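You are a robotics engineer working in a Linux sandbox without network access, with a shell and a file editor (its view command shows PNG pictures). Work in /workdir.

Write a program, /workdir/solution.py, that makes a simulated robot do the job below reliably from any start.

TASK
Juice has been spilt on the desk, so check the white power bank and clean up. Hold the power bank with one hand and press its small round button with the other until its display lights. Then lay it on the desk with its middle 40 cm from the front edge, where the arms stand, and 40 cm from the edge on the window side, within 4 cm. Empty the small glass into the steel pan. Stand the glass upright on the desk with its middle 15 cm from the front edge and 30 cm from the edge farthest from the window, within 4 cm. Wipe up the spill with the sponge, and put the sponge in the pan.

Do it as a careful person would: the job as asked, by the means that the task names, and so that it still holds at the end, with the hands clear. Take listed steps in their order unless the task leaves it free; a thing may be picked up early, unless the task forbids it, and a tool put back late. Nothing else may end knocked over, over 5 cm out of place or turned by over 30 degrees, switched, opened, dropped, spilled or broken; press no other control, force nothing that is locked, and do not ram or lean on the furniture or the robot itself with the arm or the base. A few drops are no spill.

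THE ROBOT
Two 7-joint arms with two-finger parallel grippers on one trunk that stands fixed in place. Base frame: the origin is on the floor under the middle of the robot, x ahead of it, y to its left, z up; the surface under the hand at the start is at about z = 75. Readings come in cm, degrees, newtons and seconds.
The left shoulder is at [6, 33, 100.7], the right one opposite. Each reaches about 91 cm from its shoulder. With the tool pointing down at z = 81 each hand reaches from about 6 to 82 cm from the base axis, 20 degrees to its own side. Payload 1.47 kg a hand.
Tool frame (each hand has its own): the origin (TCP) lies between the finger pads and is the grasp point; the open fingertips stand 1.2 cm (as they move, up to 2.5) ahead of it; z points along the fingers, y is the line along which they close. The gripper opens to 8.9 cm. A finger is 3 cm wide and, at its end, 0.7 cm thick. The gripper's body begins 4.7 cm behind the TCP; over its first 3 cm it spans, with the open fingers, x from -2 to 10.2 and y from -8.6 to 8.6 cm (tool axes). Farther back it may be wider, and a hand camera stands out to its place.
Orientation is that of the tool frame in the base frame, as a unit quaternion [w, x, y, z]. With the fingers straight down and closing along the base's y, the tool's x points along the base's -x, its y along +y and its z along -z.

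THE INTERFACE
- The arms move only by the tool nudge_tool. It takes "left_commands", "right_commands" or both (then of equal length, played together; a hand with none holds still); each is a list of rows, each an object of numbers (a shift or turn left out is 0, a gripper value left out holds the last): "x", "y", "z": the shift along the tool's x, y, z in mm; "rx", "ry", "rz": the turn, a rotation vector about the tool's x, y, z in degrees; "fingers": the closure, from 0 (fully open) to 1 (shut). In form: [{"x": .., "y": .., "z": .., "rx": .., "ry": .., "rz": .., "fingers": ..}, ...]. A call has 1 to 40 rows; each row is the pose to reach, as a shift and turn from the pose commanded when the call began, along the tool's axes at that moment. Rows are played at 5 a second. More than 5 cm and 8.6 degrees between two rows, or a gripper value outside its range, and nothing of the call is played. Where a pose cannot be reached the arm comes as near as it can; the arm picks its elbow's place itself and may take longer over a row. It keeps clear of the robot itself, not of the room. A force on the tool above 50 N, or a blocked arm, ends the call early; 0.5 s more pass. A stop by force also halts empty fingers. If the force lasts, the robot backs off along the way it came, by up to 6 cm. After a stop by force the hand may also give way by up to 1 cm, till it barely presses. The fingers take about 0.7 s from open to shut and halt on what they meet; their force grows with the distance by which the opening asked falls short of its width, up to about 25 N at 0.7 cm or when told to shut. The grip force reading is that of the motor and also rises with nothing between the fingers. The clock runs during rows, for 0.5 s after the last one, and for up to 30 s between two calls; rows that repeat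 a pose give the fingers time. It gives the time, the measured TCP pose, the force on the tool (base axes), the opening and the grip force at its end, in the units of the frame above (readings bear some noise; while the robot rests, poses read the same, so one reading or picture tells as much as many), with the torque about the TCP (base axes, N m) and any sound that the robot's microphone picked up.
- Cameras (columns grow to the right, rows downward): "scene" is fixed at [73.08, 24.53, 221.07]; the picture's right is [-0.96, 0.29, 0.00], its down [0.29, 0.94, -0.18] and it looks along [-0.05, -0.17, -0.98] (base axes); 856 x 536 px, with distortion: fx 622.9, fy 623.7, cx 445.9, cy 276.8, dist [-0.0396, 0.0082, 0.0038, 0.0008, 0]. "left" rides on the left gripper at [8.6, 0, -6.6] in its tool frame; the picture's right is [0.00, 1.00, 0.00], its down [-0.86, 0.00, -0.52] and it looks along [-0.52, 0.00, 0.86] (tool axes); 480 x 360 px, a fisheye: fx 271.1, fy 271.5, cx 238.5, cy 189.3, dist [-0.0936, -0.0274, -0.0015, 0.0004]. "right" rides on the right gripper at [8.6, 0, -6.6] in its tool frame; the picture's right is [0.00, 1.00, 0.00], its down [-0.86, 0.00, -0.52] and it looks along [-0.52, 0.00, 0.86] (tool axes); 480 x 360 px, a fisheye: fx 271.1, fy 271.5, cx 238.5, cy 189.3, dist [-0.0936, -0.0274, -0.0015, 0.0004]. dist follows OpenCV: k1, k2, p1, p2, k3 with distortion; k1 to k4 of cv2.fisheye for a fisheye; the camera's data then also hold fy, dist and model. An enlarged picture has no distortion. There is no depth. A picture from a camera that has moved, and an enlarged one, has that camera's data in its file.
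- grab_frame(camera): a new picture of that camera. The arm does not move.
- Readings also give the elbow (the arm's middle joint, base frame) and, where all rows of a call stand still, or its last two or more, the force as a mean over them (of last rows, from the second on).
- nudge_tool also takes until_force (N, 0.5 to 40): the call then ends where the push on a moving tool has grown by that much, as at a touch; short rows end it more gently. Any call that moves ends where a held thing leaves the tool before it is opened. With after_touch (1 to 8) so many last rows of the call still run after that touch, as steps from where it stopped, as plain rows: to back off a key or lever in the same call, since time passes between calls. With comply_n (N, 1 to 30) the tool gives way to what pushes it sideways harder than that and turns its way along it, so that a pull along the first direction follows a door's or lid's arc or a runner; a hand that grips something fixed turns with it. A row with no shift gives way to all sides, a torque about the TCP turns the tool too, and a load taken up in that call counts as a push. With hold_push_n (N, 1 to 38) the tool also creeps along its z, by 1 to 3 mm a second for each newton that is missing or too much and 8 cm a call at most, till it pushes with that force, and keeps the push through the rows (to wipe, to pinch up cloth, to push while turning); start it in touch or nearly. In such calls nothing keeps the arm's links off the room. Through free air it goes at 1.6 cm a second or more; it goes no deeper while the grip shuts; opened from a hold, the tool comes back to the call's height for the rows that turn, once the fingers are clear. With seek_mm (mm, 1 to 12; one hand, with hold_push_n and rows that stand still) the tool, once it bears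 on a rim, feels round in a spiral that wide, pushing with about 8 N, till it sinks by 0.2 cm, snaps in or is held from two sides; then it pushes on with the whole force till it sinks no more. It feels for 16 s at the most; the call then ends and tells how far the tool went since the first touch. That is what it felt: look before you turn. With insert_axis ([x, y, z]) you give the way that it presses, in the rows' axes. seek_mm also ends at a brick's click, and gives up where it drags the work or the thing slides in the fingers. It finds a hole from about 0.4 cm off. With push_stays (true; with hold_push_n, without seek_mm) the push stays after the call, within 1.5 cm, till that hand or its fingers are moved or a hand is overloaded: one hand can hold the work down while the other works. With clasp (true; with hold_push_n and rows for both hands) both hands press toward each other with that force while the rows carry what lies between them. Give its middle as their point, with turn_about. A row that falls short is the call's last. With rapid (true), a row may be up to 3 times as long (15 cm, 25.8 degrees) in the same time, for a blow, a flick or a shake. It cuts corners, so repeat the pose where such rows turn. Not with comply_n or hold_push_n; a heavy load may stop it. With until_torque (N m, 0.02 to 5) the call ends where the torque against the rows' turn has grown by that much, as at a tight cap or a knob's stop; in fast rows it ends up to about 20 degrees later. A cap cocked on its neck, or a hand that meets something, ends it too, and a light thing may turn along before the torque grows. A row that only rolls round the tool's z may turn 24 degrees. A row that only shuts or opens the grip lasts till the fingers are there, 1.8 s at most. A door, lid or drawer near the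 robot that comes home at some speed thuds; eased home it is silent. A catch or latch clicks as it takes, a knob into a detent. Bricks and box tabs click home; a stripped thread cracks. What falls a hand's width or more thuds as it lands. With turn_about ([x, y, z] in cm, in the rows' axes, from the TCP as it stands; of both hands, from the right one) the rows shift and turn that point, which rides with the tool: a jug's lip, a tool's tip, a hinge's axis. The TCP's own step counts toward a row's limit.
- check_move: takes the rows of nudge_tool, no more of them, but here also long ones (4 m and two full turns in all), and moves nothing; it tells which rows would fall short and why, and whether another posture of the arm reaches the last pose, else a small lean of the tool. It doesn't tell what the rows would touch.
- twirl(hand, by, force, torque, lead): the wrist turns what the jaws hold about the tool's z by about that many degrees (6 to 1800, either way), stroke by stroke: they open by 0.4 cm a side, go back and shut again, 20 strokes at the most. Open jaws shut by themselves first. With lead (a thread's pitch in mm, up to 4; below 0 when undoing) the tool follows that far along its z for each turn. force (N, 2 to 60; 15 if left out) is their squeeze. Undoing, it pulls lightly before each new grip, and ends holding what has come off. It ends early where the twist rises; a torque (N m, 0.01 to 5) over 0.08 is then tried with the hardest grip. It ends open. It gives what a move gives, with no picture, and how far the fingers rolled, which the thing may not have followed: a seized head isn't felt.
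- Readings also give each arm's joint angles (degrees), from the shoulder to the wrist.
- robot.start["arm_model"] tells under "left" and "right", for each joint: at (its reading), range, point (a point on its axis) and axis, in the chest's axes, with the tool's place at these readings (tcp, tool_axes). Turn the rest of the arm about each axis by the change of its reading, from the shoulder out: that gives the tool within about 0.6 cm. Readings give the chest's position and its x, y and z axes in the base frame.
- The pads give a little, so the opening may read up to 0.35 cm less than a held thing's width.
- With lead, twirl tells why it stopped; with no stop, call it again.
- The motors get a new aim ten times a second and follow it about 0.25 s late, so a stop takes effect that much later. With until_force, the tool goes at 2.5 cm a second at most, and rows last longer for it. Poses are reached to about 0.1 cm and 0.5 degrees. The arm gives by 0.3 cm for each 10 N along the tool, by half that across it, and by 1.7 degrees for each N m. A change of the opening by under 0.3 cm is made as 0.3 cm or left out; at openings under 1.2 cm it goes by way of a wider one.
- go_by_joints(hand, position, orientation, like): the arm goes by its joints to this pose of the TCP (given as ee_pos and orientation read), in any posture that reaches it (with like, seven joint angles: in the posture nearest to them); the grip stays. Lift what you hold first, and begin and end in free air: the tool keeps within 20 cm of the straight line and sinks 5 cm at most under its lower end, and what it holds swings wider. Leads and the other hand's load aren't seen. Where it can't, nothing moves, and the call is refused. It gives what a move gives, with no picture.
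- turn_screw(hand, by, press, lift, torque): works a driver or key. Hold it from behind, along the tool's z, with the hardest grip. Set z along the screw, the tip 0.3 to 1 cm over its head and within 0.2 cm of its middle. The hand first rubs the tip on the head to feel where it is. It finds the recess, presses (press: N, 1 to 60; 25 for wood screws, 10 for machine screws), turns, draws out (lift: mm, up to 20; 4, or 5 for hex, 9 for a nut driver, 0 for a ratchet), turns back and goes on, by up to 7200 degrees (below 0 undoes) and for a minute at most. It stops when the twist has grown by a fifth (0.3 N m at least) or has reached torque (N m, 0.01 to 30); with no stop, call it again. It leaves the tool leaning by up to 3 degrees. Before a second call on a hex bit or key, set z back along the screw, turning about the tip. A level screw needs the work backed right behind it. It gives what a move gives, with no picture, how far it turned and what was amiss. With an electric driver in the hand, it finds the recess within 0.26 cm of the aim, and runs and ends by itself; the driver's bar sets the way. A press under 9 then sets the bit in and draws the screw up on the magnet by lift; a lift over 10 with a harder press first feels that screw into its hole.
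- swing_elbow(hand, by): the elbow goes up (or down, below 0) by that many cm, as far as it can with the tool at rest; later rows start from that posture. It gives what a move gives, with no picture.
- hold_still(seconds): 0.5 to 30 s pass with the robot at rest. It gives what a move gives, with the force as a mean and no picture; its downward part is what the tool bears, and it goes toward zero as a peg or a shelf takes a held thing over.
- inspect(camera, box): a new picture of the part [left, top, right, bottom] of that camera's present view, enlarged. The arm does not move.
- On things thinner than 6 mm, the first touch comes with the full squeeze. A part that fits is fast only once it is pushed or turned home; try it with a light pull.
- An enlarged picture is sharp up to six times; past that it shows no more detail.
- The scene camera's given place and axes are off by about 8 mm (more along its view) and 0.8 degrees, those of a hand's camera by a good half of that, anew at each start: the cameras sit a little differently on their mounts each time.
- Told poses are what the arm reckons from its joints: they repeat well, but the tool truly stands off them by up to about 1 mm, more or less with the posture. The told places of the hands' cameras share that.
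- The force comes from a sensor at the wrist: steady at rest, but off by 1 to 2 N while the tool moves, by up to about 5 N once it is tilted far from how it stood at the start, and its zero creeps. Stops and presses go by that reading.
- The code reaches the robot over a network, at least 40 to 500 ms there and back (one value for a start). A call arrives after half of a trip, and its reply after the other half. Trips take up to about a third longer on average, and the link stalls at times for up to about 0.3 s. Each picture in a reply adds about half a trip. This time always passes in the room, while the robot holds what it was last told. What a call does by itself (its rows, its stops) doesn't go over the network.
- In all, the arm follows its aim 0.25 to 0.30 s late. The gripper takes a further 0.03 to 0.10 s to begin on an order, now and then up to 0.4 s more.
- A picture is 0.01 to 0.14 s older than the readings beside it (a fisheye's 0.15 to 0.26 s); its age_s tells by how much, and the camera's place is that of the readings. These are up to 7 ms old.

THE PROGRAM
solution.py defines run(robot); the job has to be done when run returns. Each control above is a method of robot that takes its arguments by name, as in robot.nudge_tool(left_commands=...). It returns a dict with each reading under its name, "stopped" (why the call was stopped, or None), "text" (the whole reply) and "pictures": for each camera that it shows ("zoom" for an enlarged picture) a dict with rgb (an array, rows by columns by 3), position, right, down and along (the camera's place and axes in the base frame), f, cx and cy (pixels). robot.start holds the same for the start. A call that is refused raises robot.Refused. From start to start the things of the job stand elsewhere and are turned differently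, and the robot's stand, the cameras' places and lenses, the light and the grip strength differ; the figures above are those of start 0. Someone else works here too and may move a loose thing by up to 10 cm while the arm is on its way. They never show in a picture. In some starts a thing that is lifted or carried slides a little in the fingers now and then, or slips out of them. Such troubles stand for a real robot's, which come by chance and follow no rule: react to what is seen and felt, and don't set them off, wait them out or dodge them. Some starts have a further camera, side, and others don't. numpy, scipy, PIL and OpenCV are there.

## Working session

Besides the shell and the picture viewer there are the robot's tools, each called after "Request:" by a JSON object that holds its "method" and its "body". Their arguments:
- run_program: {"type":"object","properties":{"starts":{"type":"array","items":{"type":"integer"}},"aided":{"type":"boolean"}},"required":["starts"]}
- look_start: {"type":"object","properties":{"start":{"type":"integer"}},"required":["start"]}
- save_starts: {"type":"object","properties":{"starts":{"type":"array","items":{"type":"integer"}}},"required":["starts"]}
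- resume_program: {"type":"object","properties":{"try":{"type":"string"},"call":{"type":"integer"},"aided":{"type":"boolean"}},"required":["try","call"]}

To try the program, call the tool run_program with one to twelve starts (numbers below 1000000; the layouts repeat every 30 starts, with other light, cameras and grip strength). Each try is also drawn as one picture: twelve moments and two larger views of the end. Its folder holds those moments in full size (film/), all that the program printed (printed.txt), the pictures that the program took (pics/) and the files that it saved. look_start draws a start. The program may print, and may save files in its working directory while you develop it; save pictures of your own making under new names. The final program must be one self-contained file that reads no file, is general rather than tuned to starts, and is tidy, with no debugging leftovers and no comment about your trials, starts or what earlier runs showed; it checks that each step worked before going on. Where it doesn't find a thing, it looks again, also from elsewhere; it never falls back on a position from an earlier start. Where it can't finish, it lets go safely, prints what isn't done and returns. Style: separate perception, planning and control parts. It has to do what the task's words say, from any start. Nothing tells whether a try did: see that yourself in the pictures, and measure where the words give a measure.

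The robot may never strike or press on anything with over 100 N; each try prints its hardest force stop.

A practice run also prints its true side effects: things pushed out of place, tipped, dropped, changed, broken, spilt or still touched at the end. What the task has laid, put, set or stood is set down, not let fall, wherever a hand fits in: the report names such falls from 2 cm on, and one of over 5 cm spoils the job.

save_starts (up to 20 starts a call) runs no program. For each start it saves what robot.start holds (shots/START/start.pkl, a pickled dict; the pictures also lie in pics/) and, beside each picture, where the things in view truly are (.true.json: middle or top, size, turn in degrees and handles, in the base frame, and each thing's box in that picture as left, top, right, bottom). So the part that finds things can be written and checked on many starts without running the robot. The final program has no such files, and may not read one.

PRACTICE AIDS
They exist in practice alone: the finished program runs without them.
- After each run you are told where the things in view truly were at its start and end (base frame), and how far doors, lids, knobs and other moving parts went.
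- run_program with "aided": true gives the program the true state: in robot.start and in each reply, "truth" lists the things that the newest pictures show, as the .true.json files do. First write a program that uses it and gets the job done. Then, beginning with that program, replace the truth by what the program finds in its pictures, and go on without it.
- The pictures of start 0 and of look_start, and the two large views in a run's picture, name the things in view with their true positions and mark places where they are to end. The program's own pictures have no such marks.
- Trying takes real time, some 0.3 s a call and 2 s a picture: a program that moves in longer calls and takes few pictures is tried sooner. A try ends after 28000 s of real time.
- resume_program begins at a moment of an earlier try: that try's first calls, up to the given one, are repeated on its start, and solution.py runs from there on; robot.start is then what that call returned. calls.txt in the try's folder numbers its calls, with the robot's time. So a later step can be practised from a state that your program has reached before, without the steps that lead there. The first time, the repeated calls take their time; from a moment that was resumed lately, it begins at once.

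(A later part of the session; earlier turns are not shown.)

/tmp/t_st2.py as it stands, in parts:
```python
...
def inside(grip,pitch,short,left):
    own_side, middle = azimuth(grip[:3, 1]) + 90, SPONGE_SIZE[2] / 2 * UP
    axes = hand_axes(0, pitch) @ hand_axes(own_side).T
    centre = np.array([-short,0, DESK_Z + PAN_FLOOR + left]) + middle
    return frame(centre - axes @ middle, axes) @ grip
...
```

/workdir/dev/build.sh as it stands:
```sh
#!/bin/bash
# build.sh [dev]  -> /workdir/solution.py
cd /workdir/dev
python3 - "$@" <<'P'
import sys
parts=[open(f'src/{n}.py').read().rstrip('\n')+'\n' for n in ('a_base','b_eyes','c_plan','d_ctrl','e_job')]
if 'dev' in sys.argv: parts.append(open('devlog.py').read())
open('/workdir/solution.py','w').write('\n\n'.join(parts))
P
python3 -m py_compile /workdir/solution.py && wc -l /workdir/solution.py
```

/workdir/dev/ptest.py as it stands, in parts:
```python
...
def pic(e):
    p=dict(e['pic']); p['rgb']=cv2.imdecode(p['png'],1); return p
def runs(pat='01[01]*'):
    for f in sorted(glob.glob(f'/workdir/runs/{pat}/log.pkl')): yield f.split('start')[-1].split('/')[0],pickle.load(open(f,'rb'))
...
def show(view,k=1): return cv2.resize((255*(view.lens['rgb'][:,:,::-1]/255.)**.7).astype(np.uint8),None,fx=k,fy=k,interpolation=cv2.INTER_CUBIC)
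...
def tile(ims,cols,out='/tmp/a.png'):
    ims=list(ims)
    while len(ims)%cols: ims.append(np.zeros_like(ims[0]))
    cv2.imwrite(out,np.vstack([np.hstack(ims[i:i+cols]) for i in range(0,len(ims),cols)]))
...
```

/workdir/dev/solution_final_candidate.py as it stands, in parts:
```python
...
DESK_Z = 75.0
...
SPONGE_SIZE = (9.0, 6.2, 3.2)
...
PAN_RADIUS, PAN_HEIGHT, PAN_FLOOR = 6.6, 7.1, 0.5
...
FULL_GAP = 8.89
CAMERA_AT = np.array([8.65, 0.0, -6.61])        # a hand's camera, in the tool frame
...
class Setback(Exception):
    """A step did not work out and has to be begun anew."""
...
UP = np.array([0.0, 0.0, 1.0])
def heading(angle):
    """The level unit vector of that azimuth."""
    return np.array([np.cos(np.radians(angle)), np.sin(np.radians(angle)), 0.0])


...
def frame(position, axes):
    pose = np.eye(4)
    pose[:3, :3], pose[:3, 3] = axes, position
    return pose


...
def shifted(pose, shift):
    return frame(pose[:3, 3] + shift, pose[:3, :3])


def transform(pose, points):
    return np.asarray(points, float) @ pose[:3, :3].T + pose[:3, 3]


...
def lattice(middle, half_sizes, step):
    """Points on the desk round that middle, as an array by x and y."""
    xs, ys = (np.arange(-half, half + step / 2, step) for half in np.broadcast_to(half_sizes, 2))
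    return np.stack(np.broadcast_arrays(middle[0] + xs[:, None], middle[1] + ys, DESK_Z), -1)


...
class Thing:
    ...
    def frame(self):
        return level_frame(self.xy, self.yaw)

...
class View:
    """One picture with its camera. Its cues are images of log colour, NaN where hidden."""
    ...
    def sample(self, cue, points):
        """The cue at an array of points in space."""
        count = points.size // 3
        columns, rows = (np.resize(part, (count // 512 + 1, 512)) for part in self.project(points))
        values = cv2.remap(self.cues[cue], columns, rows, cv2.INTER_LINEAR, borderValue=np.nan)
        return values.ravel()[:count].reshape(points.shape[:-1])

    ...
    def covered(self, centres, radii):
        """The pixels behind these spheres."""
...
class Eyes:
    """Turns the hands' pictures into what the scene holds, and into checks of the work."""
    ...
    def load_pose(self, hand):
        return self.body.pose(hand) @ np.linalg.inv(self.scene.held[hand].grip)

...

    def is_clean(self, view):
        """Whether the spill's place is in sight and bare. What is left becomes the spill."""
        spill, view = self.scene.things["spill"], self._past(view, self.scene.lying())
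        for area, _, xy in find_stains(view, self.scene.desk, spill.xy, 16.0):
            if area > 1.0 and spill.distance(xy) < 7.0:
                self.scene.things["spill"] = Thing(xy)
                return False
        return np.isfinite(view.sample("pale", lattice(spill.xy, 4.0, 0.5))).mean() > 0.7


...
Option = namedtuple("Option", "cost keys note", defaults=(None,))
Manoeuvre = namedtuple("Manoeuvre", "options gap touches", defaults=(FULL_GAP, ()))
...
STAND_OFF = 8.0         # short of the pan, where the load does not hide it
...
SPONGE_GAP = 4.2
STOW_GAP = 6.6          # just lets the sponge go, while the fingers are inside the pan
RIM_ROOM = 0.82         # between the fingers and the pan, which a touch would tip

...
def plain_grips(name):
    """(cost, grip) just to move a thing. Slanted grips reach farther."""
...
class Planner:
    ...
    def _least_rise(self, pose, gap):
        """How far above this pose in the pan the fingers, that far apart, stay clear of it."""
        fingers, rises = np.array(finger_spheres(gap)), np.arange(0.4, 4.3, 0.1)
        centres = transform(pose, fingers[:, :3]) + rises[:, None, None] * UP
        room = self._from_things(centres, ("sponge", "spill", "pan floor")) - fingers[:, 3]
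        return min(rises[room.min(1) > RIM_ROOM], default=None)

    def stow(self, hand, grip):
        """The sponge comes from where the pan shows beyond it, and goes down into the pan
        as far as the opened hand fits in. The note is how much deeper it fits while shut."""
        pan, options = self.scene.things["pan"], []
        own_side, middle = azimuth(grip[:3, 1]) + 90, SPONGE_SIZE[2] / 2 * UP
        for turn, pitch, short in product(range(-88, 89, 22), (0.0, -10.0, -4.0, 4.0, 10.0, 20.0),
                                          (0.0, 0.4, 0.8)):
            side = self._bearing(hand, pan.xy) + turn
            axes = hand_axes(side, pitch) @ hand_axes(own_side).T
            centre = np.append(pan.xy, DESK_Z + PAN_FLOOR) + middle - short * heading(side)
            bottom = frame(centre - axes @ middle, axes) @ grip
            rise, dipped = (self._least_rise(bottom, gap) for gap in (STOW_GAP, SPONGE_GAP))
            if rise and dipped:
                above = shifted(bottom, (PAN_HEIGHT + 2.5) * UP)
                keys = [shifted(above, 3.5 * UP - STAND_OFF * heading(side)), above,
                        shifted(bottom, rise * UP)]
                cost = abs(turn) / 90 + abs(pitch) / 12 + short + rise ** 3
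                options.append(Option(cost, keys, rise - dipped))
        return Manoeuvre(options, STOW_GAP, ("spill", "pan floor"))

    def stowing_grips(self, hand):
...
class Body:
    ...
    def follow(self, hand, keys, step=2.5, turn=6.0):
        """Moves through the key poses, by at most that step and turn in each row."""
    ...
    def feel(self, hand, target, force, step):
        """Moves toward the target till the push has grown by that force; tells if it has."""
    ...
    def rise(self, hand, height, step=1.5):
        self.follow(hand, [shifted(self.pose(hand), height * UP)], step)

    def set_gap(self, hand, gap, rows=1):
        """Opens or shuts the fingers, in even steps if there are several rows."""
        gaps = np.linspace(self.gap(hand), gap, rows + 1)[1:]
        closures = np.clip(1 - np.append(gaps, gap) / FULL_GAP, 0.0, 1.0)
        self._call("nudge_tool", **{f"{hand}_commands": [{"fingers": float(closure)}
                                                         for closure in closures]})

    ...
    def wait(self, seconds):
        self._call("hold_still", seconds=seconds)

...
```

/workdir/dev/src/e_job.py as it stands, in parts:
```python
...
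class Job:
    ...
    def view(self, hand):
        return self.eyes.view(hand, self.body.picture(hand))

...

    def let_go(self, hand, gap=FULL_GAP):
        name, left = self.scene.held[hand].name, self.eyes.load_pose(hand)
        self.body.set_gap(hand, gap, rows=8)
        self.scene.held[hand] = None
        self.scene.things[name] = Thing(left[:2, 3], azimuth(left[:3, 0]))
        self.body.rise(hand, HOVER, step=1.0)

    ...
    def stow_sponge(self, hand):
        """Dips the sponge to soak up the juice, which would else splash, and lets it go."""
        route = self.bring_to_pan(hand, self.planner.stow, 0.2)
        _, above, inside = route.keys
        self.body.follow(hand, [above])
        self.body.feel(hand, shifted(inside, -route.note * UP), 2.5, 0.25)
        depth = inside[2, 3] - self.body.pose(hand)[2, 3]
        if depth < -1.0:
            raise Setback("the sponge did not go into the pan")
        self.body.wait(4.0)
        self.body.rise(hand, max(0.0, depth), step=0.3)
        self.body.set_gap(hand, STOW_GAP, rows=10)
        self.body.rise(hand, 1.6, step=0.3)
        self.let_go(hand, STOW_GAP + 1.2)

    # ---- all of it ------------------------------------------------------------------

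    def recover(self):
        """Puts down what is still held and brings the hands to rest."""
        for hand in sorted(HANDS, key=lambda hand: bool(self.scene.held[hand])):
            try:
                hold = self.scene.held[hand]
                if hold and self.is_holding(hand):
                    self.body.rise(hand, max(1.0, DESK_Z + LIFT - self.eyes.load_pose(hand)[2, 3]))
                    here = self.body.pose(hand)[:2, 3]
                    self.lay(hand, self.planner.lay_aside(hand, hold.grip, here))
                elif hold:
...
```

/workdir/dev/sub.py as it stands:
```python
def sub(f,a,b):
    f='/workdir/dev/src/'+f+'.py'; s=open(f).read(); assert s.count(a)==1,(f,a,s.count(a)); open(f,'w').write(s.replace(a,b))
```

View /tmp/a.png

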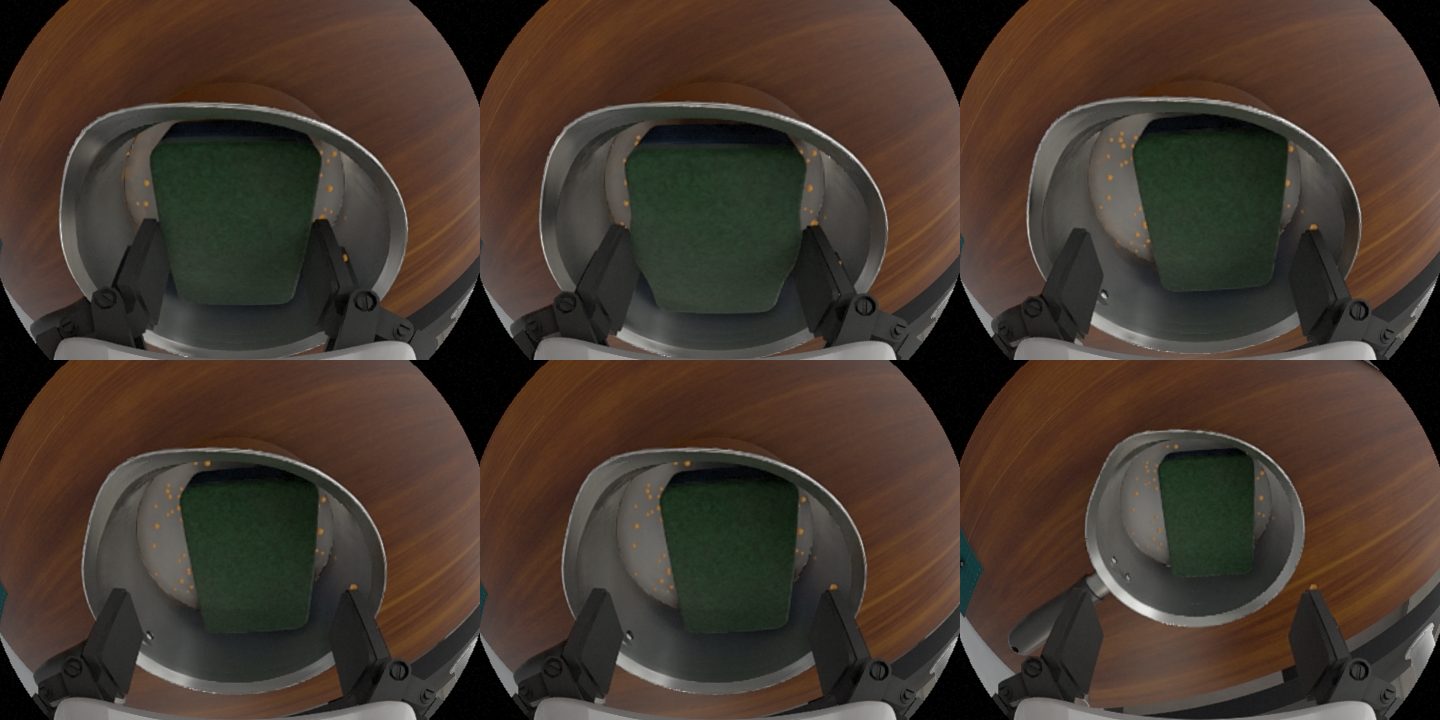

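```bash
cd /workdir/dev; cp -r src /tmp/src_028; python3 - <<'P'
from sub import sub
sub('c_plan','''STOW_GAP = 6.6          # just lets the sponge go, while the fingers are inside the pan
''','''STOW_GAPS = (6.7, 7.3, FULL_GAP)        # the first just lets the sponge go, deep in the pan
''')
sub('c_plan','''        as far as the opened hand fits in. The note is how much deeper it fits while shut."""''',
'''        as far as the opened hand fits in. The note has the hand's lowest pose while it is
        shut, and at each of the STOW_GAPS."""''')
sub('c_plan','''            rise, dipped = (self._least_rise(bottom, gap) for gap in (STOW_GAP, SPONGE_GAP))
            if rise and dipped:
                above = shifted(bottom, (PAN_HEIGHT + 2.5) * UP)
                keys = [shifted(above, 3.5 * UP - STAND_OFF * heading(side)), above,
                        shifted(bottom, rise * UP)]
                cost = abs(turn) / 90 + abs(pitch) / 12 + short + rise ** 3
                options.append(Option(cost, keys, rise - dipped))
        return Manoeuvre(options, STOW_GAP, ("spill", "pan floor"))
''','''            rises = [self._least_rise(bottom, gap) for gap in (SPONGE_GAP, *STOW_GAPS)]
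            if all(rises):
                lowest = [shifted(bottom, rise * UP) for rise in rises]
                above = shifted(bottom, (PAN_HEIGHT + 2.5) * UP)
                keys = [shifted(above, 3.5 * UP - STAND_OFF * heading(side)), above, lowest[1]]
                cost = abs(turn) / 90 + abs(pitch) / 12 + short + rises[1] ** 3
                options.append(Option(cost, keys, lowest))
        return Manoeuvre(options, STOW_GAPS[0], ("spill", "pan floor"))
''')
sub('d_ctrl','''        """Opens or shuts the fingers, in even steps if there are several rows."""
        gaps = np.linspace(self.gap(hand), gap, rows + 1)[1:]
''','''        """Opens or shuts the fingers, in up to so many even steps that they can follow."""
        rows = max(1, min(rows, int(abs(gap - self.gap(hand)) / 0.35)))
        gaps = np.linspace(self.gap(hand), gap, rows + 1)[1:]
''')
sub('e_job','''    def let_go(self, hand, gap=FULL_GAP):
        name, left = self.scene.held[hand].name, self.eyes.load_pose(hand)
        self.body.set_gap(hand, gap, rows=8)
''','''    def let_go(self, hand):
        name, left = self.scene.held[hand].name, self.eyes.load_pose(hand)
        self.body.set_gap(hand, FULL_GAP, rows=8)
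''')
sub('e_job','''        _, above, inside = route.keys
        self.body.follow(hand, [above])
        self.body.feel(hand, shifted(inside, -route.note * UP), 2.5, 0.25)
        depth = inside[2, 3] - self.body.pose(hand)[2, 3]
        if depth < -1.0:
            raise Setback("the sponge did not go into the pan")
        self.body.wait(4.0)
        self.body.rise(hand, max(0.0, depth), step=0.3)
        self.body.set_gap(hand, STOW_GAP, rows=10)
        self.body.rise(hand, 1.6, step=0.3)
        self.let_go(hand, STOW_GAP + 1.2)
''','''        _, above, inside = route.keys
        dipped, *lowest = route.note
        self.body.follow(hand, [above])
        self.body.feel(hand, dipped, 2.5, 0.25)
        if self.body.pose(hand)[2, 3] > inside[2, 3] + 1.0:
            raise Setback("the sponge did not go into the pan")
        self.body.wait(4.0)
        self.shed_sponge(hand, lowest)
        self.let_go(hand)

    def shed_sponge(self, hand, lowest):
        """Opens as soon as the pan leaves room, and sees that the foam has not caught on
        the fingertips before the hand goes higher."""
        for _ in range(3):
            for gap, pose in zip(STOW_GAPS, lowest):
                self.body.rise(hand, max(0.0, pose[2, 3] - self.body.pose(hand)[2, 3]), step=0.3)
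                self.body.set_gap(hand, gap, rows=8)
            self.body.rise(hand, 2.0, step=0.5)
            if not self.eyes.sponge_clings(self.view(hand), hand):
                return
            self.body.rise(hand, -2.0, step=0.5)
        raise Setback("the sponge clings to the fingers")
''')
sub('b_eyes','''    def is_clean(self, view):''','''    def sponge_clings(self, view, hand):
        """Whether foam still fills the place in the hand where the sponge was held."""
        top = lattice([0.0, 0.0], [4.2, 2.8], 0.2) + (SPONGE_SIZE[2] - DESK_Z) * UP
        foam = view.sample("foam", transform(self.load_pose(hand), top))
        return (foam > 0.15).sum() > 0.72 * np.isfinite(foam).sum()

    def is_clean(self, view):''')
P
cat >> devlog.py <<'P'
_cl0=Eyes.sponge_clings
def _cl(self,view,hand):
    top = lattice([0.0, 0.0], [4.2, 2.8], 0.2) + (SPONGE_SIZE[2] - DESK_Z) * UP
    foam = view.sample("foam", transform(self.load_pose(hand), top)); g=self.scene.held[hand].grip
    print('cling share',round((foam>0.15).sum()/np.isfinite(foam).sum(),2),'visible',round(np.isfinite(foam).mean(),2),'tilt',round(np.degrees(np.arccos(-g[2,2]))),'hand tilt',round(np.degrees(np.arccos(-self.body.pose(hand)[2,2]))))
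    return _cl0(self,view,hand)
Eyes.sponge_clings=_cl
P
grep -n "STOW_GAP\b" src/*.py; ./build.sh dev; cat > /tmp/cl.py <<'P'
exec(open('/workdir/dev/ptest.py').read())
import json
D=pickle.load(open('/workdir/runs/027_start47/log.pkl','rb'))
for f in sorted(glob.glob('/workdir/runs/031_start452/pics/*.png')+glob.glob('/workdir/runs/029_start452/pics/*.png')):
    j=json.load(open(f[:-3]+'json')); p={k:(np.array(v) if isinstance(v,list) else v) for k,v in j.items()}
    p['rgb']=cv2.imread(f)[:,:,::-1]
    if 'f' not in p: print(j); break
    v=View(p); 
    R=v.axes.T@np.array([[0,1,0],[-0.857,0,-0.515],[-0.515,0,0.857]]); tool=frame(v.position-R@CAMERA_AT,R)
    load=tool@np.linalg.inv(plain_grips('sponge')[0][1])
    top = lattice([0.0, 0.0], [4.2, 2.8], 0.2) + (SPONGE_SIZE[2] - DESK_Z) * UP
    foam=v.sample('foam',transform(load,top)); print(f[-30:],tool[:3,3],(foam>0.15).mean())
P
python3 /tmp/cl.py
```

```text
1808 /workdir/solution.py
029_start452/pics/158_left.png [62.86  1.44 90.02] 0.5878107457898958
029_start452/pics/160_left.png [62.86  1.44 90.03] 0.046511627906976744
031_start452/pics/156_left.png [62.82  1.42 81.01] 0.5308740978348035
031_start452/pics/158_left.png [62.81  1.42 81.04] 0.6551724137931034
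031_start452/pics/161_left.png [62.83  1.42 81.68] 0.4153969526864475
031_start452/pics/163_left.png [62.83  1.4  83.15] 0.2453889334402566
031_start452/pics/166_left.png [62.83  1.4  83.15] 0.25340817963111467
031_start452/pics/168_left.png [62.83  1.41 89.12] 0.030473135525260625
```

```bash
cd /workdir/dev; python3 - <<'P'
from sub import sub
sub('b_eyes','''    def sponge_clings(self, view, hand):
        """Whether foam still fills the place in the hand where the sponge was held."""
        top = lattice([0.0, 0.0], [4.2, 2.8], 0.2) + (SPONGE_SIZE[2] - DESK_Z) * UP
        foam = view.sample("foam", transform(self.load_pose(hand), top))
        return (foam > 0.15).sum() > 0.72 * np.isfinite(foam).sum()
''','''    def sponge_came_along(self, before, after, hand):
        """Whether as much foam shows about the fingers after a rise of the hand as before."""
        near = after.covered(self.body.pose(hand)[None, :3, 3], [4.5])
        areas = [(view.cues["foam"][near] > 0.1).sum() for view in (before, after)]
        return areas[1] > 0.9 * areas[0] > 0
''')
sub('e_job','''            self.body.rise(hand, 2.0, step=0.5)
            if not self.eyes.sponge_clings(self.view(hand), hand):
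''','''            before = self.view(hand)
            self.body.rise(hand, 2.0, step=0.5)
            if not self.eyes.sponge_came_along(before, self.view(hand), hand):
''')
s=open('devlog.py').read(); s=s[:s.index('_cl0=Eyes')]
s+='''_cl0=Eyes.sponge_came_along
def _cl(self,before,after,hand):
    near = after.covered(self.body.pose(hand)[None, :3, 3], [4.5]); g=self.scene.held[hand].grip
    a = [int((view.cues["foam"][near] > 0.1).sum()) for view in (before, after)]
    print('foam',a,round(a[1]/max(1,a[0]),2),'tilt',round(np.degrees(np.arccos(min(1,-g[2,2])))),'hand tilt',round(np.degrees(np.arccos(min(1,-self.body.pose(hand)[2,2])))))
    return _cl0(self,before,after,hand)
Eyes.sponge_came_along=_cl
'''
open('devlog.py','w').write(s)
P
./build.sh dev; cat > /tmp/cl.py <<'P'
exec(open('/workdir/dev/ptest.py').read())
import json
ims=[]
for f in sorted(glob.glob('/workdir/runs/031_start452/pics/*.png')+glob.glob('/workdir/runs/029_start452/pics/*.png')):
    j=json.load(open(f[:-3]+'json')); p={k:(np.array(v) if isinstance(v,list) else v) for k,v in j.items()}
    p['rgb']=cv2.imread(f)[:,:,::-1]
    v=View(p); 
    R=v.axes.T@np.array([[0,1,0],[-0.857,0,-0.515],[-0.515,0,0.857]]); tool=frame(v.position-R@CAMERA_AT,R)
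    near=v.covered(tool[None,:3,3],[4.5]); m=(v.cues['foam']>0.1)&near
    print(f[-30:],tool[:3,3],m.sum()); im=show(v); im[m,2]=200; im[near,0]+=30; ims.append(im)
tile(ims,4)
P
python3 /tmp/cl.py
```

```text
1809 /workdir/solution.py
029_start452/pics/158_left.png [62.86  1.44 90.02] 17638
029_start452/pics/160_left.png [62.86  1.44 90.03] 3614
031_start452/pics/156_left.png [62.82  1.42 81.01] 17261
031_start452/pics/158_left.png [62.81  1.42 81.04] 20218
031_start452/pics/161_left.png [62.83  1.42 81.68] 15245
031_start452/pics/163_left.png [62.83  1.4  83.15] 12452
031_start452/pics/166_left.png [62.83  1.4  83.15] 12580
031_start452/pics/168_left.png [62.83  1.41 89.12] 2889
```

View /tmp/a.png

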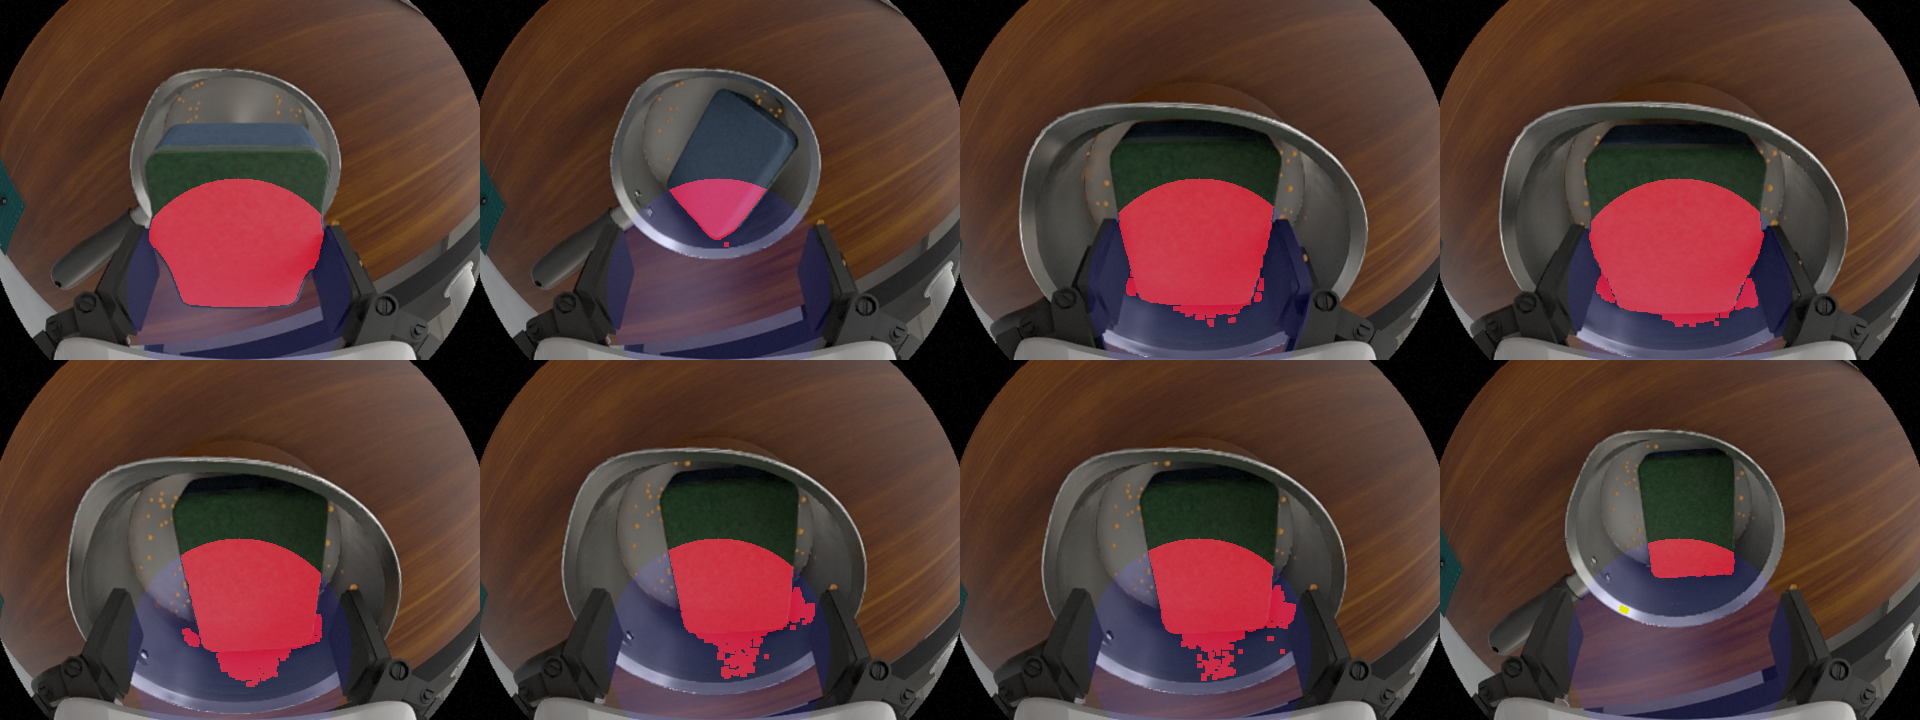

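```bash
cd /workdir/dev; sed -i 's/view.cues\["foam"\]\[near\] > 0.1)/view.cues["foam"][near] > 0.15)/' src/b_eyes.py devlog.py; grep -n "near\] >" src/b_eyes.py devlog.py; ./build.sh dev
```

```text
src/b_eyes.py:453:        areas = [(view.cues["foam"][near] > 0.15).sum() for view in (before, after)]
devlog.py:37:    a = [int((view.cues["foam"][near] > 0.15).sum()) for view in (before, after)]
1809 /workdir/solution.py
```

Request:
{"method": "run_program", "body": {"starts": [452,424,423,321,441,47,33,57]}}

```text
start 452: the program ran to its end; ended at 315 s after 140 calls; force stops 0; side effects: none; picture: runs/032_start452/film.png
truly, at the start (base frame, cm): power bank middle [45.3, -38.0, 76.2], turned 45.0 degrees; power bank button middle [40.4, -41.0, 77.5], slid to -0.0 (shut 0.0, open 0.1); repair desk top [77.2, 0.0, 75.0], turned -90.0 degrees; small glass middle [39.7, 47.4, 78.6], turned -23.0 degrees; milk pan middle [63.2, 9.1, 79.9], turned 90.0 degrees; sponge middle [42.2, 17.5, 76.6]; spare pan top [62.8, 1.6, 75.5], turned 90.0 degrees
truly, at the end (base frame, cm): power bank middle [74.4, -20.5, 76.2], turned -119.0 degrees; power bank button middle [78.4, -16.3, 77.5], slid to -0.0 (shut 0.0, open 0.1); repair desk top [77.2, 0.0, 75.0], turned -90.0 degrees; small glass middle [49.8, 29.7, 78.6], turned -38.0 degrees; milk pan middle [63.2, 9.1, 79.9], turned 90.0 degrees; sponge middle [62.8, 1.4, 77.1]; spare pan top [62.8, 1.6, 75.5], turned 90.0 degrees
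truly, parts that move: power bank button slides from 0 (shut) to 1 (open) mm: -0 at the start, -0 to 0.3 on the way, -0 at the end; lid latch turns from 0 (shut) to 60 (open) degrees: -0 at the start, -0 to -0 on the way, -0 at the end; rice cooker lid turns from 0 (shut) to 93 (open) degrees: -0 at the start, -0 to -0 on the way, -0 at the end; cook lever slides from 0 (shut) to 12 (open) mm: -0 at the start, -0 to -0 on the way, -0 at the end; pen button slides from 0 (shut) to 5 (open) mm: -0 at the start, -0 to -0 on the way, -0 at the end
foam [18339, 11898] 0.65 tilt 0 hand tilt 0
The job is done.
sim time 314.8 calls 140 pics 29

start 424: the program ran to its end; ended at 319 s after 140 calls; force stops 0; side effects: none; picture: runs/032_start424/film.png
truly, at the start (base frame, cm): power bank middle [59.8, -16.6, 76.2], turned 8.0 degrees; power bank button middle [54.1, -16.0, 77.5], slid to -0.0 (shut 0.0, open 0.1); repair desk top [77.2, 0.0, 75.0], turned -90.0 degrees; small glass middle [56.5, 17.4, 78.6], turned 154.0 degrees; milk pan middle [96.9, 16.7, 79.9], turned 22.0 degrees; sponge middle [39.8, 27.6, 76.6]; spare pan top [89.8, 14.2, 75.5], turned 22.0 degrees
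truly, at the end (base frame, cm): power bank middle [74.0, -20.4, 76.2], turned -120.0 degrees; power bank button middle [78.0, -16.2, 77.5], slid to -0.0 (shut 0.0, open 0.1); repair desk top [77.2, 0.0, 75.0], turned -90.0 degrees; small glass middle [49.1, 30.0, 78.6], turned -76.0 degrees; milk pan middle [96.9, 16.7, 79.9], turned 22.0 degrees; sponge middle [90.1, 14.0, 77.1]; spare pan top [89.8, 14.2, 75.5], turned 22.0 degrees
truly, parts that move: power bank button slides from 0 (shut) to 1 (open) mm: -0 at the start, -0 to 0.3 on the way, -0 at the end; lid latch turns from 0 (shut) to 60 (open) degrees: -0 at the start, -0 to -0 on the way, -0 at the end; cook lever slides from 0 (shut) to 12 (open) mm: -0 at the start, -0 to -0 on the way, -0 at the end; rice cooker lid turns from 0 (shut) to 93 (open) degrees: -0 at the start, -0 to -0 on the way, -0 at the end; pen button slides from 0 (shut) to 5 (open) mm: -0 at the start, -0 to -0 on the way, -0 at the end
foam [21879, 17157] 0.78 tilt 42 hand tilt 42
The job is done.
sim time 319.0 calls 140 pics 29

start 423: the program ran to its end; ended at 290 s after 151 calls; force stops 0; side effects: none; picture: runs/032_start423/film.png
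truly, at the start (base frame, cm): power bank middle [46.0, -39.6, 76.2], turned 178.0 degrees; repair desk top [82.2, 0.0, 75.0], turned -90.0 degrees; small glass middle [44.9, 31.0, 78.6], turned -178.0 degrees; milk pan middle [95.6, 11.7, 79.9], turned 42.0 degrees; sponge middle [65.1, -4.6, 76.6]; spare pan top [89.8, 7.0, 75.5], turned 42.0 degrees
truly, at the end (base frame, cm): power bank middle [79.7, -20.6, 76.2], turned -150.0 degrees; power bank button middle [85.3, -19.0, 77.5], slid to -0.0 (shut 0.0, open 0.1); repair desk top [82.2, 0.0, 75.0], turned -90.0 degrees; small glass middle [54.5, 29.7, 78.6], turned -179.0 degrees; milk pan middle [95.6, 11.7, 79.9], turned 42.0 degrees; sponge middle [89.7, 7.2, 77.1]; spare pan top [89.8, 7.0, 75.5], turned 42.0 degrees
truly, parts that move: power bank button slides from 0 (shut) to 1 (open) mm: -0 at the start, -0 to 0.7 on the way, -0 at the end; lid latch turns from 0 (shut) to 60 (open) degrees: -0 at the start, -0 to -0 on the way, -0 at the end; cook lever slides from 0 (shut) to 12 (open) mm: -0 at the start, -0 to -0 on the way, -0 at the end; rice cooker lid turns from 0 (shut) to 93 (open) degrees: -0 at the start, -0 to -0 on the way, -0 at the end; pen button slides from 0 (shut) to 5 (open) mm: -0 at the start, -0 to -0 on the way, -0 at the end
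foam [18970, 14904] 0.79 tilt 52 hand tilt 48
The job is done.
sim time 290.4 calls 151 pics 32

start 321: the program ran to its end; ended at 335 s after 143 calls; force stops 0; side effects: none; picture: runs/032_start321/film.png
truly, at the start (base frame, cm): power bank middle [51.4, -31.1, 76.2], turned -66.0 degrees; repair desk top [77.2, -5.0, 75.0], turned -90.0 degrees; small glass middle [53.4, 47.7, 78.6], turned -68.0 degrees; milk pan middle [83.5, 6.1, 79.9], turned -173.0 degrees; sponge middle [61.6, 12.6, 76.6]; spare pan top [91.0, 6.6, 75.5], turned -173.0 degrees
truly, at the end (base frame, cm): power bank middle [74.1, -25.2, 76.2], turned -135.0 degrees; power bank button middle [79.1, -22.2, 77.5], slid to -0.0 (shut 0.0, open 0.1); repair desk top [77.2, -5.0, 75.0], turned -90.0 degrees; small glass middle [49.1, 24.9, 78.6], turned -74.0 degrees; milk pan middle [83.5, 6.1, 79.9], turned -173.0 degrees; sponge middle [90.3, 6.9, 77.1]; spare pan top [91.0, 6.6, 75.5], turned -173.0 degrees
truly, parts that move: power bank button slides from 0 (shut) to 1 (open) mm: -0 at the start, -0 to 0.5 on the way, -0 at the end; lid latch turns from 0 (shut) to 60 (open) degrees: -0 at the start, -0 to -0 on the way, -0 at the end; cook lever slides from 0 (shut) to 12 (open) mm: -0 at the start, -0 to -0 on the way, -0 at the end; rice cooker lid turns from 0 (shut) to 93 (open) degrees: -0 at the start, -0 to -0 on the way, -0 at the end; pen button slides from 0 (shut) to 5 (open) mm: -0 at the start, -0 to -0 on the way, -0 at the end
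foam [15753, 12819] 0.81 tilt 52 hand tilt 52
The job is done.
sim time 334.8 calls 143 pics 29

start 441: the program ran to its end; ended at 300 s after 147 calls; force stops 0; side effects: none; picture: runs/032_start441/film.png
truly, at the start (base frame, cm): power bank middle [51.4, -31.1, 76.2], turned -66.0 degrees; power bank button middle [50.4, -25.3, 77.5], slid to -0.0 (shut 0.0, open 0.1); repair desk top [77.2, -5.0, 75.0], turned -90.0 degrees; small glass middle [53.4, 47.7, 78.6], turned -68.0 degrees; milk pan middle [83.5, 6.1, 79.9], turned -173.0 degrees; sponge middle [61.6, 12.6, 76.6]; spare pan top [91.0, 6.6, 75.5], turned -173.0 degrees
truly, at the end (base frame, cm): power bank middle [74.3, -25.2, 76.2], turned -120.0 degrees; power bank button middle [78.4, -21.0, 77.5], slid to -0.0 (shut 0.0, open 0.1); repair desk top [77.2, -5.0, 75.0], turned -90.0 degrees; small glass middle [49.1, 24.7, 78.6], turned -98.0 degrees; milk pan middle [83.5, 6.1, 79.9], turned -173.0 degrees; sponge middle [90.5, 6.9, 77.1]; spare pan top [91.0, 6.6, 75.5], turned -173.0 degrees
truly, parts that move: power bank button slides from 0 (shut) to 1 (open) mm: -0 at the start, -0 to 0.5 on the way, -0 at the end; lid latch turns from 0 (shut) to 60 (open) degrees: -0 at the start, -0 to -0 on the way, -0 at the end; cook lever slides from 0 (shut) to 12 (open) mm: -0 at the start, -0 to -0 on the way, -0 at the end; rice cooker lid turns from 0 (shut) to 93 (open) degrees: -0 at the start, -0 to -0 on the way, -0 at the end; pen button slides from 0 (shut) to 5 (open) mm: -0 at the start, -0 to -0 on the way, -0 at the end
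foam [18196, 14406] 0.79 tilt 52 hand tilt 52
The job is done.
sim time 299.8 calls 147 pics 32

start 47: the program ran to its end; ended at 323 s after 139 calls; force stops 0; side effects: none; picture: runs/032_start47/film.png
truly, at the start (base frame, cm): power bank middle [40.4, -29.9, 76.2], turned -34.0 degrees; power bank button middle [36.5, -25.6, 77.5], slid to -0.0 (shut 0.0, open 0.1); repair desk top [72.2, -5.0, 75.0], turned -90.0 degrees; small glass middle [35.4, 38.0, 78.6], turned -9.0 degrees; milk pan middle [86.1, 8.9, 79.9], turned 93.0 degrees; sponge middle [59.0, -8.0, 76.6]; spare pan top [86.1, 1.4, 75.5], turned 93.0 degrees
truly, at the end (base frame, cm): power bank middle [69.6, -25.4, 76.2], turned -120.0 degrees; power bank button middle [73.6, -21.2, 77.5], slid to -0.0 (shut 0.0, open 0.1); repair desk top [72.2, -5.0, 75.0], turned -90.0 degrees; small glass middle [44.6, 24.5, 78.6], turned -49.0 degrees; milk pan middle [86.1, 8.9, 79.9], turned 93.0 degrees; sponge middle [86.1, 1.5, 77.1]; spare pan top [86.1, 1.4, 75.5], turned 93.0 degrees
truly, parts that move: power bank button slides from 0 (shut) to 1 (open) mm: -0 at the start, -0 to 0.6 on the way, -0 at the end; lid latch turns from 0 (shut) to 60 (open) degrees: -0 at the start, -0 to -0 on the way, -0 at the end; cook lever slides from 0 (shut) to 12 (open) mm: -0 at the start, -0 to -0 on the way, -0 at the end; rice cooker lid turns from 0 (shut) to 93 (open) degrees: -0 at the start, -0 to -0 on the way, -0 at the end; pen button slides from 0 (shut) to 5 (open) mm: -0 at the start, -0 to -0 on the way, -0 at the end
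foam [18555, 15045] 0.81 tilt 52 hand tilt 48
The job is done.
sim time 322.8 calls 139 pics 29

start 33: the program ran to its end; ended at 353 s after 141 calls; force stops 0; side effects: none; picture: runs/032_start33/film.png
truly, at the start (base frame, cm): power bank middle [46.0, -39.6, 76.2], turned 178.0 degrees; power bank button middle [51.7, -41.2, 77.5], slid to -0.0 (shut 0.0, open 0.1); repair desk top [82.2, 0.0, 75.0], turned -90.0 degrees; small glass middle [44.9, 31.0, 78.6], turned -178.0 degrees; milk pan middle [95.6, 11.7, 79.9], turned 42.0 degrees; sponge middle [65.1, -4.6, 76.6]; spare pan top [89.8, 7.0, 75.5], turned 42.0 degrees
truly, at the end (base frame, cm): power bank middle [79.2, -20.7, 76.2], turned -105.0 degrees; power bank button middle [82.1, -15.7, 77.5], slid to -0.0 (shut 0.0, open 0.1); repair desk top [82.2, 0.0, 75.0], turned -90.0 degrees; small glass middle [54.7, 29.9, 78.6], turned -163.0 degrees; milk pan middle [95.6, 11.7, 79.9], turned 42.0 degrees; sponge middle [89.7, 6.9, 77.1]; spare pan top [89.8, 7.0, 75.5], turned 42.0 degrees
truly, parts that move: power bank button slides from 0 (shut) to 1 (open) mm: -0 at the start, -0 to 0.8 on the way, -0 at the end; lid latch turns from 0 (shut) to 60 (open) degrees: -0 at the start, -0 to -0 on the way, -0 at the end; cook lever slides from 0 (shut) to 12 (open) mm: -0 at the start, -0 to -0 on the way, -0 at the end; rice cooker lid turns from 0 (shut) to 93 (open) degrees: -0 at the start, -0 to -0 on the way, -0 at the end; pen button slides from 0 (shut) to 5 (open) mm: -0 at the start, -0 to -0 on the way, -0 at the end
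foam [17658, 13951] 0.79 tilt 52 hand tilt 48
The job is done.
sim time 352.9 calls 141 pics 29

start 57: the program ran to its end; ended at 316 s after 157 calls; force stops 0; side effects: none; picture: runs/032_start57/film.png
truly, at the start (base frame, cm): power bank middle [72.4, -25.7, 76.2], turned -8.0 degrees; repair desk top [82.2, 0.0, 75.0], turned -90.0 degrees; small glass middle [62.4, 52.8, 78.6], turned 90.0 degrees; milk pan middle [77.7, 0.4, 79.9], turned -168.0 degrees; sponge middle [48.8, 18.5, 76.6]; spare pan top [85.1, 1.6, 75.5], turned -168.0 degrees
truly, at the end (base frame, cm): power bank middle [79.1, -20.6, 76.2], turned -134.0 degrees; power bank button middle [84.1, -17.5, 77.5], slid to -0.0 (shut 0.0, open 0.1); repair desk top [82.2, 0.0, 75.0], turned -90.0 degrees; small glass middle [54.8, 29.9, 78.6], turned 29.0 degrees; milk pan middle [77.7, 0.4, 79.9], turned -168.0 degrees; sponge middle [85.3, 1.5, 77.1]; spare pan top [85.1, 1.6, 75.5], turned -168.0 degrees
truly, parts that move: lid latch turns from 0 (shut) to 60 (open) degrees: -0 at the start, -0 to -0 on the way, -0 at the end; power bank button slides from 0 (shut) to 1 (open) mm: -0 at the start, -0 to 0.7 on the way, -0 at the end; cook lever slides from 0 (shut) to 12 (open) mm: -0 at the start, -0 to -0 on the way, -0 at the end; rice cooker lid turns from 0 (shut) to 93 (open) degrees: -0 at the start, -0 to -0 on the way, -0 at the end; pen button slides from 0 (shut) to 5 (open) mm: -0 at the start, -0 to -0 on the way, -0 at the end
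foam [17608, 13634] 0.77 tilt 42 hand tilt 42
The job is done.
sim time 315.9 calls 157 pics 32
```

```bash
cd /workdir; for d in runs/032_start*; do echo $d $(grep "stow_sponge" $d/trace.txt | grep -v "carry\|PIC\|hold_" | awk '{for(i=1;i<=NF;i++) if($i=="F") printf "%s/%s%s%s/%s  ", $(i-1), $(i+1),$(i+2),$(i+3), $(i+5)}'); grep HEARD $d/trace.txt; done; cat > /tmp/sh.py <<'P'
exec(open('/workdir/dev/ptest.py').read())
ims=[]
for n,D in runs('032*'):
    for e in D['log']:
        if e['where'].endswith('shed_sponge'):
            im=(255*(pic(e)['rgb'][:,:,::-1]/255.)**.7).astype(np.uint8).copy(); cv2.putText(im,n,(5,20),0,.7,(255,255,255),2); ims.append(im)
tile(ims,4)
P
python3 /tmp/sh.py
```

```text
runs/032_start321 88.95]/[-0.2,-0.1,-0.2]/4.28 81.06]/[-0.3,-0.1,-0.3]/4.28 81.67]/[-0.1,-0.3,-0.4]/4.28 81.66]/[0.0,-0.3,-0.1]/6.77 82.18]/[-0.2,-0.2,-0.2]/6.77 82.17]/[-0.3,-0.4,0.0]/7.36 82.89]/[-0.2,-0.2,0.0]/7.36 82.89]/[-0.2,-0.4,0.0]/8.87 84.94]/[-0.4,-0.7,0.0]/8.87 84.91]/[-0.2,-0.3,0.0]/8.87 93.88]/[-0.1,-0.3,-0.3]/8.87
   HEARD heard: click
runs/032_start33 89.22]/[-1.4,1.3,-2.0]/4.32 80.37]/[-1.6,1.2,-2.1]/4.32 81.06]/[-1.6,0.9,-2.3]/4.32 81.04]/[-1.7,1.2,-1.8]/6.72 81.26]/[-1.4,1.3,-1.8]/6.72 81.24]/[-1.4,1.2,-1.8]/7.32 82.58]/[-1.8,1.1,-1.5]/7.32 82.58]/[-1.5,1.3,-1.7]/8.88 84.56]/[-1.7,1.3,-1.7]/8.88 84.59]/[-1.8,1.1,-1.7]/8.88 93.46]/[-1.7,1.0,-2.1]/8.88
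   HEARD heard: click
runs/032_start423 89.08]/[0.4,-0.1,0.5]/4.32 80.5]/[0.7,0.0,0.6]/4.32 81.04]/[0.1,0.0,0.1]/4.28 81.02]/[0.2,-0.2,0.7]/6.72 81.27]/[0.2,-0.2,0.6]/6.72 81.28]/[0.4,-0.2,0.8]/7.32 82.51]/[0.2,0.3,0.6]/7.32 82.51]/[0.4,0.2,0.3]/8.88 84.58]/[0.1,-0.5,0.4]/8.88 84.52]/[-0.2,-0.1,0.6]/8.88 93.53]/[0.0,-0.5,0.7]/8.88
   HEARD heard: click
runs/032_start424 88.9]/[-0.1,0.2,-0.6]/4.35 80.02]/[0.0,-0.4,-0.1]/4.35 80.42]/[-0.2,-0.1,-0.5]/4.35 80.4]/[-0.2,-0.2,0.0]/6.64 80.86]/[0.0,-0.3,0.1]/6.64 80.85]/[-0.1,-0.2,0.1]/7.25 82.16]/[-0.2,-0.1,-0.1]/7.25 82.15]/[-0.2,-0.2,0.0]/8.87 84.15]/[-0.2,-0.4,-0.3]/8.87 84.16]/[-0.1,-0.5,-0.3]/8.87 93.06]/[-0.3,-0.5,-0.2]/8.87
   HEARD heard: click
runs/032_start441 88.93]/[1.5,-0.5,-0.1]/4.32 80.89]/[1.0,-0.1,0.0]/4.32 81.56]/[0.7,-0.2,-0.5]/4.32 81.59]/[0.9,-0.1,-0.3]/6.76 81.69]/[0.5,0.1,0.0]/6.76 81.69]/[0.6,0.0,0.1]/7.24 82.81]/[0.7,-0.1,0.0]/7.24 82.79]/[0.7,-0.2,0.0]/8.84 84.75]/[0.8,0.2,0.1]/8.84 84.77]/[0.7,0.1,0.2]/8.84 93.78]/[1.0,-0.2,-0.2]/8.84
   HEARD heard: click
runs/032_start452 88.24]/[-0.2,0.0,-0.9]/4.48 79.38]/[-0.4,0.1,1.1]/4.52 79.25]/[-0.4,0.3,-0.1]/6.72 79.24]/[-0.4,0.1,-0.1]/6.72 79.37]/[-0.3,0.1,-0.1]/7.32 81.28]/[-0.2,0.2,-0.1]/7.32 81.24]/[-0.4,0.5,-0.2]/8.88 83.28]/[-0.4,0.2,-0.1]/8.88 83.25]/[-0.1,0.0,-0.2]/8.88 92.22]/[-0.4,0.0,-0.1]/8.88
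   HEARD heard: click
runs/032_start47 89.05]/[0.4,-0.6,-0.4]/4.24 80.59]/[0.2,-0.2,-0.1]/4.24 80.95]/[0.3,-0.1,-0.5]/4.24 81.04]/[0.2,-0.2,0.1]/6.76 81.25]/[0.2,-0.2,0.1]/6.76 81.21]/[0.3,-0.2,0.1]/7.36 82.57]/[0.2,-0.1,0.1]/7.36 82.55]/[0.1,-0.2,0.2]/8.89 84.53]/[0.1,-0.2,0.0]/8.89 84.51]/[0.1,-0.1,-0.1]/8.89 93.52]/[0.5,0.0,-0.1]/8.89
   HEARD heard: click
runs/032_start57 88.78]/[-2.4,2.0,-0.6]/4.32 80.07]/[-2.6,2.0,0.0]/4.32 80.3]/[-2.4,2.1,-1.0]/4.32 80.38]/[-2.5,1.9,-0.1]/6.66 80.75]/[-2.4,2.0,-0.1]/6.66 80.78]/[-2.3,2.0,-0.2]/7.28 82.19]/[-2.4,2.2,-0.2]/7.28 82.16]/[-2.4,2.1,-0.1]/8.87 84.21]/[-2.3,2.1,-0.4]/8.87 84.19]/[-2.2,2.0,-0.2]/8.87 93.17]/[-2.4,2.3,-0.2]/8.87
   HEARD heard: click
```

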